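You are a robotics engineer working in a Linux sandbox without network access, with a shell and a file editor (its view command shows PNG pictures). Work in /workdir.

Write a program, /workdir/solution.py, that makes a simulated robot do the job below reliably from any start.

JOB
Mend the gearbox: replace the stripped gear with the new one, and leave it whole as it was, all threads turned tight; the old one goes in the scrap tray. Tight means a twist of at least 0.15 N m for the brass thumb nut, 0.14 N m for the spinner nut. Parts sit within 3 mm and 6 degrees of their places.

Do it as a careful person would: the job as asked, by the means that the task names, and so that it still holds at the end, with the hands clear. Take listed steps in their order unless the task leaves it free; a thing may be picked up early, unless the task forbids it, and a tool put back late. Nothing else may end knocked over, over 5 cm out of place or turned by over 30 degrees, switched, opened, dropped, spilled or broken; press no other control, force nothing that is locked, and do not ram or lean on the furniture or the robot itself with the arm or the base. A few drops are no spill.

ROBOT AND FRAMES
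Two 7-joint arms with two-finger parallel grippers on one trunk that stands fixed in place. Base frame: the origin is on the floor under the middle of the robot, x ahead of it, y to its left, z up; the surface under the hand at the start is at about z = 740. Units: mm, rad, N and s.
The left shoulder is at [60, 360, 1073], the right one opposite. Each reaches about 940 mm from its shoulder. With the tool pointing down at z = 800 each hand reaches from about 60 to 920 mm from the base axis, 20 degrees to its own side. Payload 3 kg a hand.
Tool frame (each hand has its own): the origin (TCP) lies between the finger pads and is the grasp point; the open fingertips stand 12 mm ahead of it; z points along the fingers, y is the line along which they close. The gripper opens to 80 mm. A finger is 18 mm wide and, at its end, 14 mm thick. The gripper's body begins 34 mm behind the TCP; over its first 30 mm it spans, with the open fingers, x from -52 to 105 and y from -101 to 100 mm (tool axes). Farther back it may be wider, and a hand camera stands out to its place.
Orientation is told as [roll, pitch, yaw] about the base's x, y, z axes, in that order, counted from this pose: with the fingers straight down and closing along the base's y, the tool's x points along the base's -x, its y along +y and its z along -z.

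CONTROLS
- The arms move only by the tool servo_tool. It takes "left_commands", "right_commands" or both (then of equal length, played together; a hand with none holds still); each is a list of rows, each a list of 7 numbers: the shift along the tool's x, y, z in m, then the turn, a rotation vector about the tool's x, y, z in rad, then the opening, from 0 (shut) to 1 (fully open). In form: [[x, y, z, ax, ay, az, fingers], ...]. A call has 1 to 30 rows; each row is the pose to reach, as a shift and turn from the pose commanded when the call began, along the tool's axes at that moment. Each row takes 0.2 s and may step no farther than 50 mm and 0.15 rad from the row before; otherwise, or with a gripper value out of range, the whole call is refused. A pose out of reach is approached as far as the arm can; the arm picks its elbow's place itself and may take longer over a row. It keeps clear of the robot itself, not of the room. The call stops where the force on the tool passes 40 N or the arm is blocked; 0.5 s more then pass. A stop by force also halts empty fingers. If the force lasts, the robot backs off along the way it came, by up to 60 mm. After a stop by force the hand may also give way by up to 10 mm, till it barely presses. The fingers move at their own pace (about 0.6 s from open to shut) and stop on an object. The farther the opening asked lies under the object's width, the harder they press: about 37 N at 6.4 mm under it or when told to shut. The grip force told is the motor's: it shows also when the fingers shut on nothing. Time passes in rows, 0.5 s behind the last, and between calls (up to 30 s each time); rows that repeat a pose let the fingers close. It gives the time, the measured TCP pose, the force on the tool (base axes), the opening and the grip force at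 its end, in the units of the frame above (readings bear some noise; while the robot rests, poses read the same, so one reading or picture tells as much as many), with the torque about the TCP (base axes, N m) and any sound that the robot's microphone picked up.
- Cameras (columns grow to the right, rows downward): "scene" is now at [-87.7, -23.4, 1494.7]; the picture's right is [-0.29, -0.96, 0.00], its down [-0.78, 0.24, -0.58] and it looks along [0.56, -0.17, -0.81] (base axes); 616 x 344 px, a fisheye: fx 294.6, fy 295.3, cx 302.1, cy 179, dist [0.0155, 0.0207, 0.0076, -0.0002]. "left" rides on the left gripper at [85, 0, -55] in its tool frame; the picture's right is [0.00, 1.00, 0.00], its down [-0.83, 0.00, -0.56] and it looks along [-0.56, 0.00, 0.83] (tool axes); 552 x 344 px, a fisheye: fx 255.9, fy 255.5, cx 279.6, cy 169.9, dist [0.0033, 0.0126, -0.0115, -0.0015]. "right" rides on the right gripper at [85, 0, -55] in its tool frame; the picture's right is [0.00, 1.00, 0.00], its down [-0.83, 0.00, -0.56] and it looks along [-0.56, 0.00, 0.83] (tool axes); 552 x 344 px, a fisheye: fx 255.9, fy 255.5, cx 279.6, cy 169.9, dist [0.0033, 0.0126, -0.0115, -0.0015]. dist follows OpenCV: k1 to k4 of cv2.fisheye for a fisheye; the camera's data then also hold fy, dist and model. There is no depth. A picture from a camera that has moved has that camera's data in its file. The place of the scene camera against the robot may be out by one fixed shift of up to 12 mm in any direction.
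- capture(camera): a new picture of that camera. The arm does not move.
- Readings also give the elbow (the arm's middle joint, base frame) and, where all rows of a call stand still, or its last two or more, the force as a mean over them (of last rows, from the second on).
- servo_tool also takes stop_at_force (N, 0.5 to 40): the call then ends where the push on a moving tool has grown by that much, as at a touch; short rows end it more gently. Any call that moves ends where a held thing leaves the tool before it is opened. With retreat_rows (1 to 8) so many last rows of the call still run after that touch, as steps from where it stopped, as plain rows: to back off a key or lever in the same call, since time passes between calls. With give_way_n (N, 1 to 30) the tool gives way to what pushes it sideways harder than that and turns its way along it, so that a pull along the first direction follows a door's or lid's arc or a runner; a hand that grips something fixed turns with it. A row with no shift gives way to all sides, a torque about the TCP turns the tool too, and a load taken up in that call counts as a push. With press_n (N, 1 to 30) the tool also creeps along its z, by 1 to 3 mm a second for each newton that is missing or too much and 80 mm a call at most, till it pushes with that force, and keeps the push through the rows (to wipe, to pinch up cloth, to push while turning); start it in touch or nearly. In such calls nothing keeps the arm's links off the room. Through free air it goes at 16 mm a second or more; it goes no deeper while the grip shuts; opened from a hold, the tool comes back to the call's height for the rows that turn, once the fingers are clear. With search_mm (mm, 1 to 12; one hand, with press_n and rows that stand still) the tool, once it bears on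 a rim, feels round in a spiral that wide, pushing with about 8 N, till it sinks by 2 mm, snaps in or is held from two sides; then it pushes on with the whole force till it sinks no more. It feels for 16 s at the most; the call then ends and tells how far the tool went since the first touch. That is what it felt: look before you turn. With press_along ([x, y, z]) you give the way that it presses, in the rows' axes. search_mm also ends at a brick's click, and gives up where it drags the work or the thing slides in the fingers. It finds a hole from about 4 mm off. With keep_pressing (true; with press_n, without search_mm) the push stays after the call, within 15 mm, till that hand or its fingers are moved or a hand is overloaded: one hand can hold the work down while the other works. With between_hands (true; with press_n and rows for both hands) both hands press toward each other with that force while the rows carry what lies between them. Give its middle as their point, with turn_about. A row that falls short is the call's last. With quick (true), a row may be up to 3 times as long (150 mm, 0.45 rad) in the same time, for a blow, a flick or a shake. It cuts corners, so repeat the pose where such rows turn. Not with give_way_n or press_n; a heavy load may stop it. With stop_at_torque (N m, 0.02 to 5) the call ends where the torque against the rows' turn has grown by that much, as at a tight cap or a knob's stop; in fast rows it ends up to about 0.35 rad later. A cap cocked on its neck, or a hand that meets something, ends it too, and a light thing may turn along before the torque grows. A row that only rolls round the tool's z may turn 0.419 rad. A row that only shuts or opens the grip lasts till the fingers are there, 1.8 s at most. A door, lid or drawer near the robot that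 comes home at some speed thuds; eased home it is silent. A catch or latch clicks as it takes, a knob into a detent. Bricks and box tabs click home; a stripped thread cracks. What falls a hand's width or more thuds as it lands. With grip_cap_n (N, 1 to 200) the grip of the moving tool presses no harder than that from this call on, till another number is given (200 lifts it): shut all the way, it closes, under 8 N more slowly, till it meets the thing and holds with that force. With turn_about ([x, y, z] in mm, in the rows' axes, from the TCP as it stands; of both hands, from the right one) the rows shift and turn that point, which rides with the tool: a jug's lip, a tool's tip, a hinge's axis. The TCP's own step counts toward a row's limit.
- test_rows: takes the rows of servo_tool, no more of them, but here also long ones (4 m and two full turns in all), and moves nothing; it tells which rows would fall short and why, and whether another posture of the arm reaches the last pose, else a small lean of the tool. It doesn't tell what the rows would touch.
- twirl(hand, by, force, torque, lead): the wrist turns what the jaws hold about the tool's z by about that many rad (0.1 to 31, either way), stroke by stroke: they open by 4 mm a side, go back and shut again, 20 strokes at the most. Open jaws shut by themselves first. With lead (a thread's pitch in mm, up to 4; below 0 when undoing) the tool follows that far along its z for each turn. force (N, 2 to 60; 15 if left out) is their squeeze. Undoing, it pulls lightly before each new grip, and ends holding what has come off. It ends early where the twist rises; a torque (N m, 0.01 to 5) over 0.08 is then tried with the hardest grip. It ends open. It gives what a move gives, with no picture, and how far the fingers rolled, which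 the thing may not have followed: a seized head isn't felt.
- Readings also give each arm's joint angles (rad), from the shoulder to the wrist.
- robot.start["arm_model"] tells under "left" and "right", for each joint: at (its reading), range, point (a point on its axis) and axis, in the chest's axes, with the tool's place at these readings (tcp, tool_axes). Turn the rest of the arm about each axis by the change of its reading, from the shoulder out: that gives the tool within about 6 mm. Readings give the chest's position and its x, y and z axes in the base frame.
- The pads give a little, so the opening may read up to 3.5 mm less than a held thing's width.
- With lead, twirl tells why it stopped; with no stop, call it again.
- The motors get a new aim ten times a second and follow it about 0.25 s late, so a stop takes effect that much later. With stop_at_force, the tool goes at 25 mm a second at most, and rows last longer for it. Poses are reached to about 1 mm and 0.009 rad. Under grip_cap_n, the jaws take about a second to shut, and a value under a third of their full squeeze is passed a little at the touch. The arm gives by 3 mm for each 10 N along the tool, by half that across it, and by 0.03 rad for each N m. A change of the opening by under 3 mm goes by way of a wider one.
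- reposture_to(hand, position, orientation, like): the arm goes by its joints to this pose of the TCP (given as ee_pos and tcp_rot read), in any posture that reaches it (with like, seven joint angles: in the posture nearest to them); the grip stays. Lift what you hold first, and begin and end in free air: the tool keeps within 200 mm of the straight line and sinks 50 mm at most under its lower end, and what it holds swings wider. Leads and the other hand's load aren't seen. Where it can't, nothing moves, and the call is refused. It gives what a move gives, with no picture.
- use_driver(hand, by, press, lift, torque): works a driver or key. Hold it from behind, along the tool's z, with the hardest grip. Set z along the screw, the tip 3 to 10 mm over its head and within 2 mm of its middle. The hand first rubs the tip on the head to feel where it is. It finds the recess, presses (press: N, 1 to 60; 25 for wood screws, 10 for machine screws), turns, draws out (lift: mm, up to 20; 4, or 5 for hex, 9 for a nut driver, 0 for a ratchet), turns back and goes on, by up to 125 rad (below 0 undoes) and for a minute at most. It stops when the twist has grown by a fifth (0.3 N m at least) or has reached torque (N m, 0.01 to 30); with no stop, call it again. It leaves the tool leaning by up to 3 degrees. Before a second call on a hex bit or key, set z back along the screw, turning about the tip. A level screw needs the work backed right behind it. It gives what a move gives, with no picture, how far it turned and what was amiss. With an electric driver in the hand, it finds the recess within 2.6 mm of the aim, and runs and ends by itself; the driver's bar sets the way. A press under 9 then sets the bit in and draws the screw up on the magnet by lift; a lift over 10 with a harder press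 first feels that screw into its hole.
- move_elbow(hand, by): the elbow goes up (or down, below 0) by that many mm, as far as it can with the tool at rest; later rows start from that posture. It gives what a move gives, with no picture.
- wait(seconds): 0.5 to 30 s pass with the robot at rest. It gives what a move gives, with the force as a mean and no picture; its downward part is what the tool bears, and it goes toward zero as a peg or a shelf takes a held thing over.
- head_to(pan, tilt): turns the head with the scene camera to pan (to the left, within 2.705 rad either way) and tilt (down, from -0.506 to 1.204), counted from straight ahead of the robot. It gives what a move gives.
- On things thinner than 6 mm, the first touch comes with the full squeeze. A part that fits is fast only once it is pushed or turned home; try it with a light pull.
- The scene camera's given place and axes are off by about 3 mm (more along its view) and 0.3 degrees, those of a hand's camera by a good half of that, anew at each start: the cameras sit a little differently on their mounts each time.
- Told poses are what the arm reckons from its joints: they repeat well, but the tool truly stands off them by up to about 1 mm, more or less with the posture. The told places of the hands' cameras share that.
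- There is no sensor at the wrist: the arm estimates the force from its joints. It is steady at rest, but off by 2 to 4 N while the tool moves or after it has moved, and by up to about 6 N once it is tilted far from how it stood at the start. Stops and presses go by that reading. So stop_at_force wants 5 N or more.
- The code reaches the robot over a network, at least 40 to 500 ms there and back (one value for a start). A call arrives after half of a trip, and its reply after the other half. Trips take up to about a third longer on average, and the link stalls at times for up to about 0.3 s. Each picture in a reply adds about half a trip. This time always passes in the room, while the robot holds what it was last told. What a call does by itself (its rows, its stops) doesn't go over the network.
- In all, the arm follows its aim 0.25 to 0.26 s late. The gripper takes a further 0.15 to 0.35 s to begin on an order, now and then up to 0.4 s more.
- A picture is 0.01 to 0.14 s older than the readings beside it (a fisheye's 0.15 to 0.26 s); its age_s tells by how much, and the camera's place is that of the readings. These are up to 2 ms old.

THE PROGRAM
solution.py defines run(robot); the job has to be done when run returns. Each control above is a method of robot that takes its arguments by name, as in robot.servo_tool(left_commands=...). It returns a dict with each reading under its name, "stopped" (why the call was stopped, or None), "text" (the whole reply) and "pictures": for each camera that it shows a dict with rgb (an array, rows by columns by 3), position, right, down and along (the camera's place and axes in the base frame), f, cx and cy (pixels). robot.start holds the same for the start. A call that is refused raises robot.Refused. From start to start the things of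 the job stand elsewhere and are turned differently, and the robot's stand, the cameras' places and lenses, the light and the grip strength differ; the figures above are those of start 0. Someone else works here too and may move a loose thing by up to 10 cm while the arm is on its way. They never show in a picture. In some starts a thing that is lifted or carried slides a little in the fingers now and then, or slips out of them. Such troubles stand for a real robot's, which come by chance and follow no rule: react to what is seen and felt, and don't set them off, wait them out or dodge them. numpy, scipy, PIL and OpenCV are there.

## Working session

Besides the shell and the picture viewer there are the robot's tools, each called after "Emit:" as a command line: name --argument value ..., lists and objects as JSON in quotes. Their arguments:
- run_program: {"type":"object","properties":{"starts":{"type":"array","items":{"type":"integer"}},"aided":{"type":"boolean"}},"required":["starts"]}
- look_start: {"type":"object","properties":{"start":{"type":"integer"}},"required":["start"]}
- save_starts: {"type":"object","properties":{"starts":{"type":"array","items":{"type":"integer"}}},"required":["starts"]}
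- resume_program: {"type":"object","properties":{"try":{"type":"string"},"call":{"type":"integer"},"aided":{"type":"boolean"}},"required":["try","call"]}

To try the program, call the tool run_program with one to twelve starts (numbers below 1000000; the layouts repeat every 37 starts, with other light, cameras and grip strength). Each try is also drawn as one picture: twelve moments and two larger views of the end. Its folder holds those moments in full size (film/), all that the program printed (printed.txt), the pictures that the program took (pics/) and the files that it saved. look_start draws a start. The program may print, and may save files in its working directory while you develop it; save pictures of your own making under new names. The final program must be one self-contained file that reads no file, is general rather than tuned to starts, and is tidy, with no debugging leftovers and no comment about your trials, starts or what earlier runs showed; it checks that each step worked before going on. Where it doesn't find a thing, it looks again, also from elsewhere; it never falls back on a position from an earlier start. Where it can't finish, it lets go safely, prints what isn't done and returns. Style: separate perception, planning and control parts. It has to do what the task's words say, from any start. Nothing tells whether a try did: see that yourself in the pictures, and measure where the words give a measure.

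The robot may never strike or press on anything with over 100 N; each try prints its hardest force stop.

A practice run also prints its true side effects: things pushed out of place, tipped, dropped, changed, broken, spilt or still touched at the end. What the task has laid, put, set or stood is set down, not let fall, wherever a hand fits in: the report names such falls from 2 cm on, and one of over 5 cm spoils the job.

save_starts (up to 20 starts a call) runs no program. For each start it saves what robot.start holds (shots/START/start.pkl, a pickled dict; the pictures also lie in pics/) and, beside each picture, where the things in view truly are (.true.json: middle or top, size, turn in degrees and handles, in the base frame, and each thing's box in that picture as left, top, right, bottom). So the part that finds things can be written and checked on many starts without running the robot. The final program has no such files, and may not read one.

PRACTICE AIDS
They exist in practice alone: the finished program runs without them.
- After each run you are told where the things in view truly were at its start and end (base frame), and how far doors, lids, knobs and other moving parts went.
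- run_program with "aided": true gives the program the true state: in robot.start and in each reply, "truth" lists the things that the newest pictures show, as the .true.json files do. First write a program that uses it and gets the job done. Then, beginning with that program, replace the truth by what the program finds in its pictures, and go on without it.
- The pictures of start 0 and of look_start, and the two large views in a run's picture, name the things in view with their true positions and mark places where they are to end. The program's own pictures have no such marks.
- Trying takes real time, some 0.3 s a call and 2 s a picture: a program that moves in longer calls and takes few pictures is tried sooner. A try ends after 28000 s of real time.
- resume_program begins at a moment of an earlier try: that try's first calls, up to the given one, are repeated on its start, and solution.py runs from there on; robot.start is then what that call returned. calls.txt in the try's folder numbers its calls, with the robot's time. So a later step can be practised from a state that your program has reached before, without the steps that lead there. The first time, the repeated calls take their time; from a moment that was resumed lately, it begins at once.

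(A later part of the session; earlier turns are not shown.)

View /tmp/v.png

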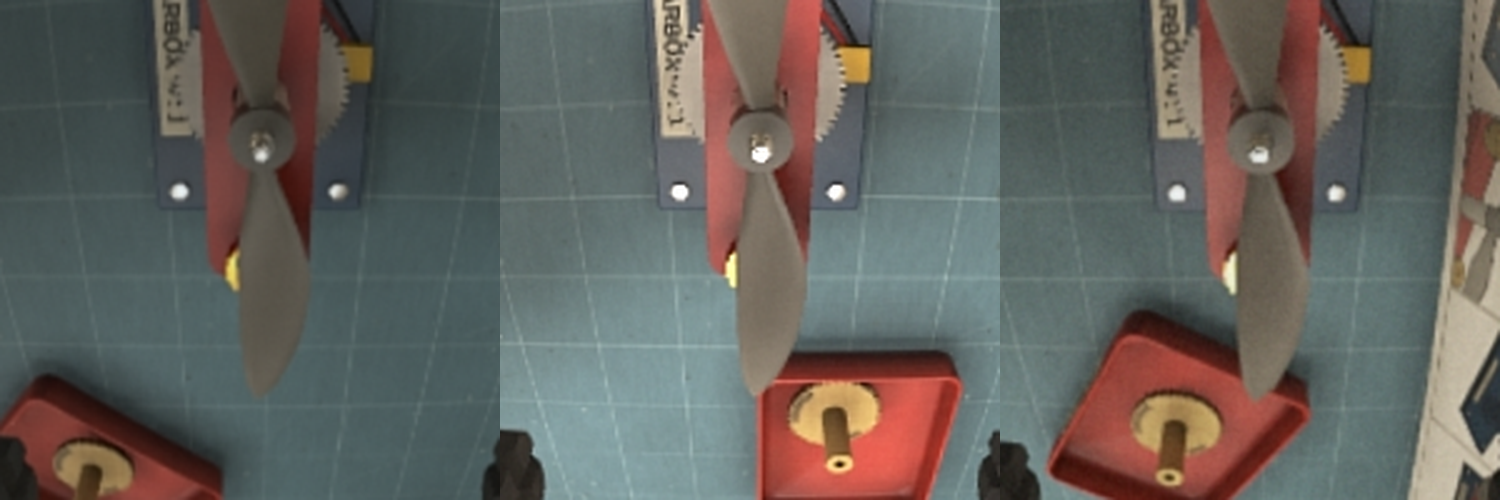

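View /tmp/w.png

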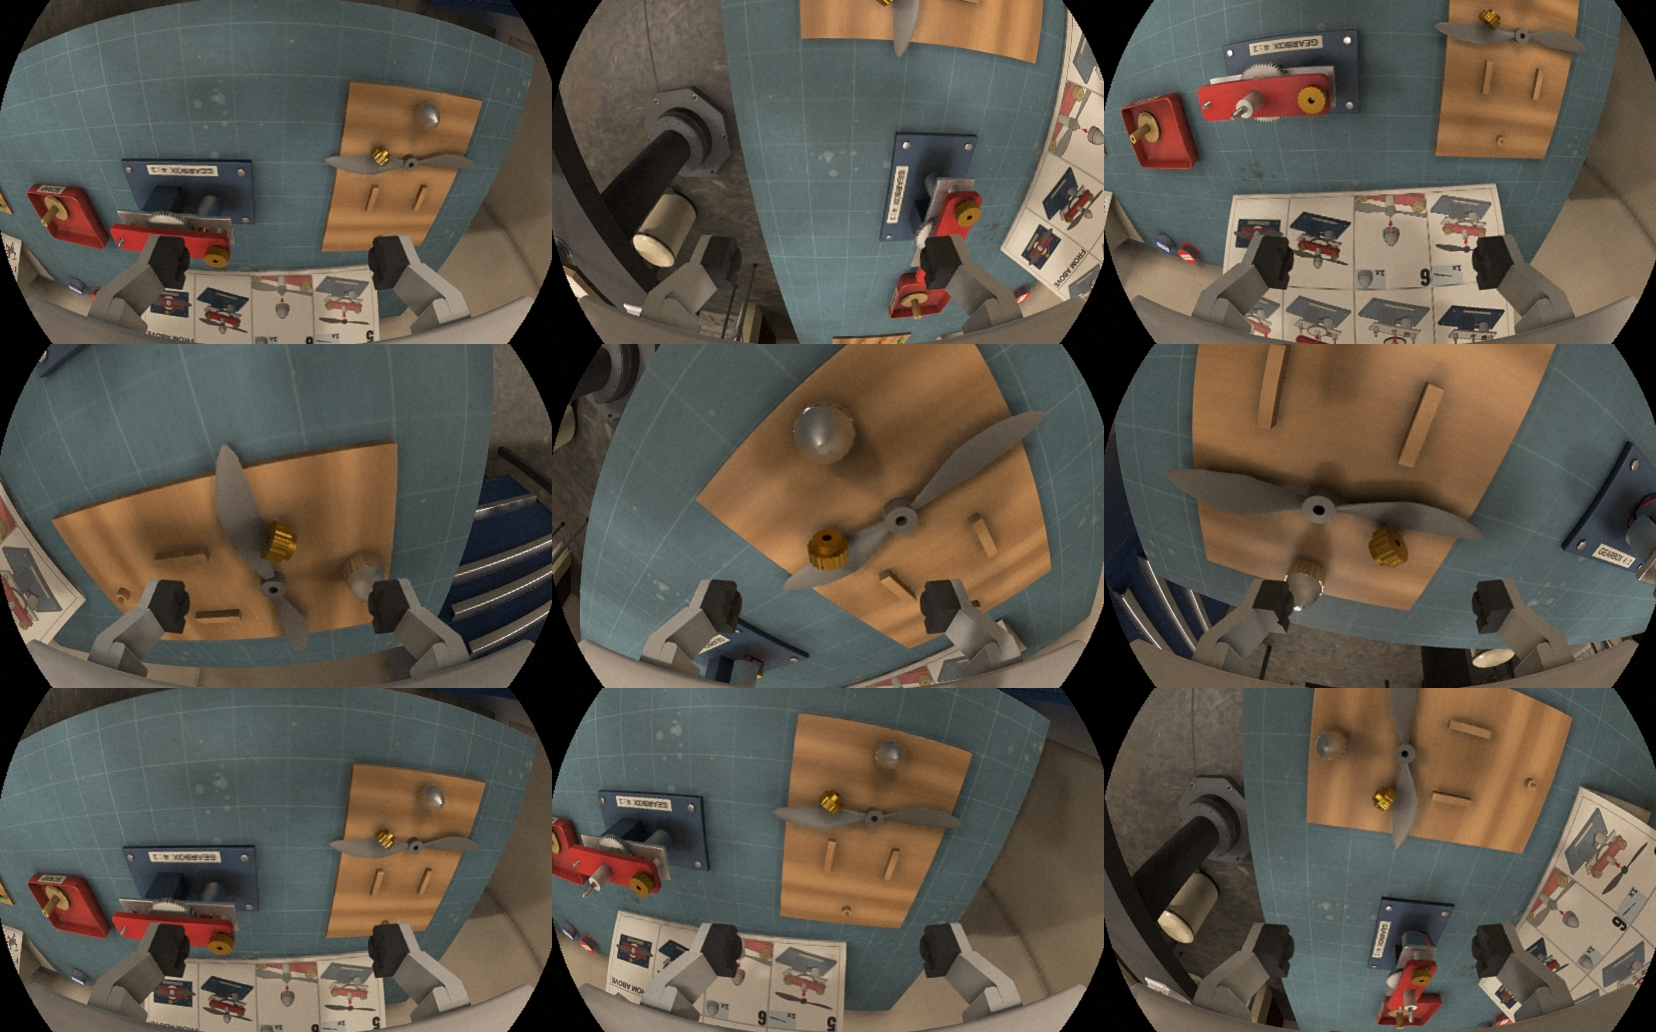

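```bash
cd /workdir && cat runs/042_start27/pics/488_left.json | tr -d ' \n' | cut -c1-600; echo; sed -n 385,482p runs/042_start27/calls.txt | awk '{printf "%s:%s:%s ", $1,$2,substr($4,1,3)}'; echo; cat dev/evalex.py | head -70
```

```text
{"position":[710.3,380.6,869.5],"right":[-0.9792,0.2027,0.0012],"down":[0.1681,0.8087,0.5636],"along":[0.1132,0.5522,-0.826],"f":255.9,"cx":279.6,"cy":169.9,"fy":255.5,"dist":[0.0033,0.0126,-0.0115,-0.0015],"model":"fisheye","age_s":0.184}

385:807.3:ser 386:809.6:ser 387:810.5:ser 388:811.3:ser 389:812.3:ser 390:813.6:ser 391:816.0:ser 392:816.1:cap 393:818.5:ser 394:819.9:ser 395:820.0:cap 396:821.6:ser 397:823.0:ser 398:825.0:ser 399:826.2:ser 400:827.0:ser 401:827.8:ser 402:829.6:ser 403:831.1:ser 404:831.2:cap 405:834.5:ser 406:836.1:ser 407:836.1:cap 408:837.8:ser 409:841.6:ser 410:843.1:ser 411:843.2:cap 412:844.9:ser 413:848.7:ser 414:850.3:ser 415:850.3:cap 416:852.6:ser 417:857.2:ser 418:858.5:ser 419:858.6:cap 420:860.2:ser 421:861.6:ser 422:863.6:ser 423:864.6:ser 424:865.8:ser 425:868.7:ser 426:871.0:ser 427:872.6:wai 428:873.9:ser 429:875.2:ser 430:877.0:ser 431:877.1:cap 432:879.3:ser 433:879.4:cap 434:883.3:ser 435:883.4:cap 436:887.5:ser 437:889.0:ser 438:889.1:cap 439:890.8:ser 440:894.5:ser 441:896.1:ser 442:896.2:cap 443:897.9:ser 444:901.7:ser 445:903.2:ser 446:903.3:cap 447:906.1:ser 448:911.1:ser 449:911.2:cap 450:916.9:ser 451:918.3:ser 452:920.2:ser 453:922.2:ser 454:923.2:ser 455:924.4:ser 456:925.6:ser 457:926.6:ser 458:928.7:ser 459:934.7:ser 460:935.9:ser 461:935.9:cap 462:938.3:ser 463:938.4:cap 464:942.2:ser 465:942.3:cap 466:945.8:ser 467:945.9:cap 468:953.1:ser 469:953.2:cap 470:956.9:ser 471:957.0:cap 472:963.5:ser 473:963.6:cap 474:967.2:ser 475:967.3:cap 476:973.4:ser 477:973.5:cap 478:977.2:ser 479:977.3:cap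 480:984.2:ser 481:984.3:cap 482:989.6:ser 
# evalex.py runs... : redo every logged EXAMINE offline and compare with the truth
import sys,re,os; sys.path.insert(0,'/workdir/dev')
from triples import *
KEY={'first':NUTS[0],'second':NUTS[1],'spinner':SPINNER,'new':NEW_GEAR,'stripped':OLD_GEAR,'guard':GUARD,'propeller':PROPELLER}
TN={'new gear':NEW_GEAR,'gear guard':GUARD,'slow flyer propeller':PROPELLER,'brass thumb nut':NUTS[0],'spinner nut':SPINNER,'stripped gear':OLD_GEAR,'scrap tray':TRAY,'drive parts board':BOARD}
LEAN=lambda t:np.degrees(t.kind.lean+t.kind.roll+abs(t.slope))
def world(d):
    M=[json.loads(l) for l in open(d+'/meta.jsonl')]
    g=next(t for m in M for t in m.get('truth',[]) if t['name']=='gear guard')
    stand=Thing(STAND,at(g['centre'],TABLE),QUARTER+wrap(np.radians(g['yaw'])-QUARTER,np.pi))
    return M,stand
def things_at(M,time):
    seen={}
    for m in M:
        if m['time']>time: break
        T=[t for t in m.get('truth',[]) if t['name'] in TN and 'centre' in t]
        for n in {t['name'] for t in T}:
            L=[t for t in T if t['name']==n]
            if n!='brass thumb nut' or len(L)==2 or n not in seen: seen[n]=L
            else:
                old=sorted(seen[n],key=lambda t:distance(t['centre'],L[0]['centre']))[1:]; seen[n]=L+old
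    return [t for L in seen.values() for t in L]
def as_thing(t):
    k=TN[t['name']]; return Thing(k,np.array(t['centre'],float)-UP*(k.height/2),np.radians(t['yaw']+90*(k is BOARD)))
def centre(th):
    A=np.vstack(th.kind.part.pieces); A=np.c_[A,np.ones(len(A))]; return np.array([0,0,th.kind.part.height/2,1])@np.linalg.lstsq(A,np.vstack(th.pieces),rcond=None)[0]
def cases(d):
    M,stand=world(d)
    E=[l for l in open(d+'/log.txt') if ' EXAMINE ' in l]
    for i,(l,(tr,cam,pts)) in enumerate(zip(E,triples(d))):
        part=KEY[l.split()[2]]; g=np.array(re.search(r'\[([^\]]*)\]',l).group(1).split(),float)
        T=things_at(M,tr[2][1]['time']); name=[n for n,k in TN.items() if k is (NUTS[0] if part in NUTS else part)][0]
        me=min([t for t in T if t['name']==name],key=lambda t:distance(t['centre'],g))
        rest=[stand]+[as_thing(t) for t in T if t is not me]
        yield i,l,part,g,me,rest,tr,cam
if __name__=='__main__':
  for d in sys.argv[1:]:
    for i,l,part,g,me,rest,tr,cam in cases(d):
        real=distance(me['centre'],g)<30
        if part.round and os.environ.get('LONG'): continue
        if part is PROPELLER or part is GUARD: yaw=np.radians(me['yaw']+4)
        else: yaw=0
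        guess=Thing(part,g,yaw); terrain=Terrain(rest,BENCH.blank())
        others=[t for t in rest if t.kind.width or t.kind is STAND or (t.kind,part)==(TRAY,GUARD)]
        V=views(tr,cam); table=(BENCH.points(0)[...,0]>520)&(BENCH.points(0)[...,0]<895)
        for v in V: v.confine(table)
        t0=time.time(); lk,th=recognise(V,[*terrain.ledges(guess)] or [(guess,table)],others)
        c=centre(th)
        was=re.search(r'\] (True|False)',l).group(1); wl=re.search(r'lean (\d+)',l)
        bad=(real and (lk<FAIR_LIKENESS or distance(c,me['centre'])>5 or abs(LEAN(th)-me['tilt'])>15)) or (not real and lk>=FAIR_LIKENESS)
        print('BAD ' if bad else 'ok  ',d[5:],i,part.name,'real' if real else 'false','was',was,wl and wl.group(1),'| lk %.2f lean %.0f'%(lk,LEAN(th)),'err',(c-me['centre']).round(1),'dyaw %.0f'%np.degrees(wrap(th.yaw-np.radians(me['yaw']),np.pi)),'| true',me['centre'],me['tilt'],'%.0fs'%(time.time()-t0),flush=True)
```

```bash
cd /workdir && python3 - <<'EOF'
from PIL import Image
ims=[Image.open(f'runs/042_start27/pics/{n}_left.png').convert('RGB') for n in (440,443,452,456,460,464,468,516,524)]
W=Image.new('RGB',(552*3,344*3))
for i,m in enumerate(ims): W.paste(m,(552*(i%3),344*(i//3)))
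W.save('/tmp/w.png')
EOF
```

```text
(no output)
```

View /tmp/w.png

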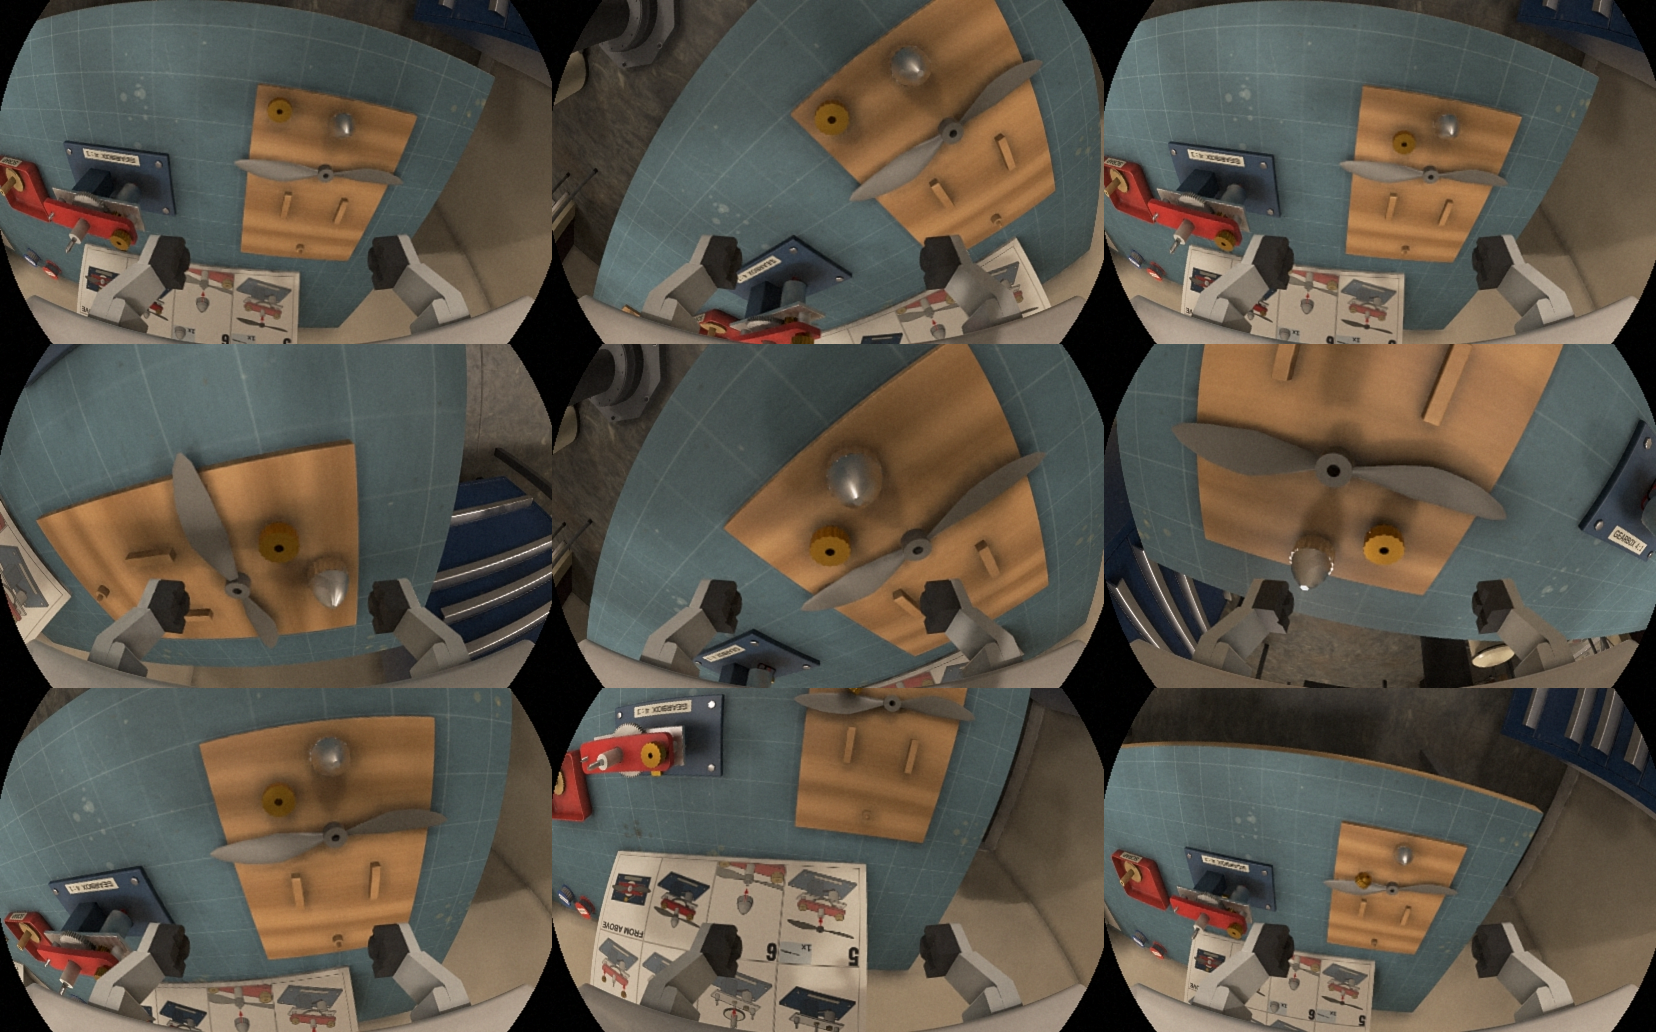

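```bash
cd /workdir && cat dev/triples.py | head -50; ls runs/042_start27/pics | head -12 | tr '\n' ' '
```

```text
from tp import *
NAMES={'nut':'thumb nut','spinner':'spinner','new':'new gear','old':'stripped','guard':'guard','prop':'slow flyer'}
def triples(d):
    P=run_pics(d); cams={}; out=[]; cur=[]
    for f,m in P:
        if m['camera'] not in cams: cams[m['camera']]=Camera(pic(f),m[m['camera']+'_gripper_width'])
        if 'examine' in m['by']:
            cur.append((f,m))
            if len(cur)==3: out.append(cur); cur=[]
    res=[]
    for tr in out:
        # aim point: closest approach of the three cameras to the table
        m=tr[0][1]; h=m['camera']
        pts=[]
        for f,m in tr:
            pos=np.array(m[h+'_ee_pos']); yaw=m[h+'_tcp_rot'][2]; pts.append((pos,yaw))
        res.append((tr,cams[h],pts))
    return res
def views(tr,cam):
    return [cam.view(pic(f),hiding(pic(f),m[m['camera']+'_gripper_width'])) for f,m in tr]
if __name__=='__main__':
    for d in sys.argv[1:]:
        for i,(tr,cam,pts) in enumerate(triples(d)):
            c=np.mean([p for p,_ in pts],axis=0)
            T=[t for t in tr[1][1].get('truth',[]) if 'centre' in t and distance(t['centre'],c)<70]
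            print(d,i,tr[0][1]['time'],c.round(),[(t['name'][-9:],t['centre'],t['yaw'],t['tilt']) for t in T])
000_left.json 000_left.png 000_right.json 000_right.png 000_scene.json 000_scene.png 002_left.json 002_left.png 004_right.json 004_right.png 008_left.json 008_left.png 
```

```bash
cd /workdir && cmp solution.py dev/final_042.py && echo same && ls runs | tail -15 && ls runs/042_start28 && ls runs/042_start28/pics | tail -30
```

```text
same
041_start202
041_start206
041_start208
041_start210
041_start211
042_start27
042_start28
042_start29
042_start30
042_start31
042_start32
042_start33
042_start34
042_start35
042_start36
calls.txt
film
film.png
pics
printed.txt
solution.py
326_left.json
326_left.png
329_left.json
329_left.png
350_left.json
350_left.png
353_left.json
353_left.png
357_left.json
357_left.png
362_left.json
362_left.png
366_left.json
366_left.png
412_left.json
412_left.png
415_left.json
415_left.png
434_left.json
434_left.png
444_left.json
444_left.png
446_left.json
446_left.png
449_left.json
449_left.png
496_left.json
496_left.png
498_left.json
498_left.png
```

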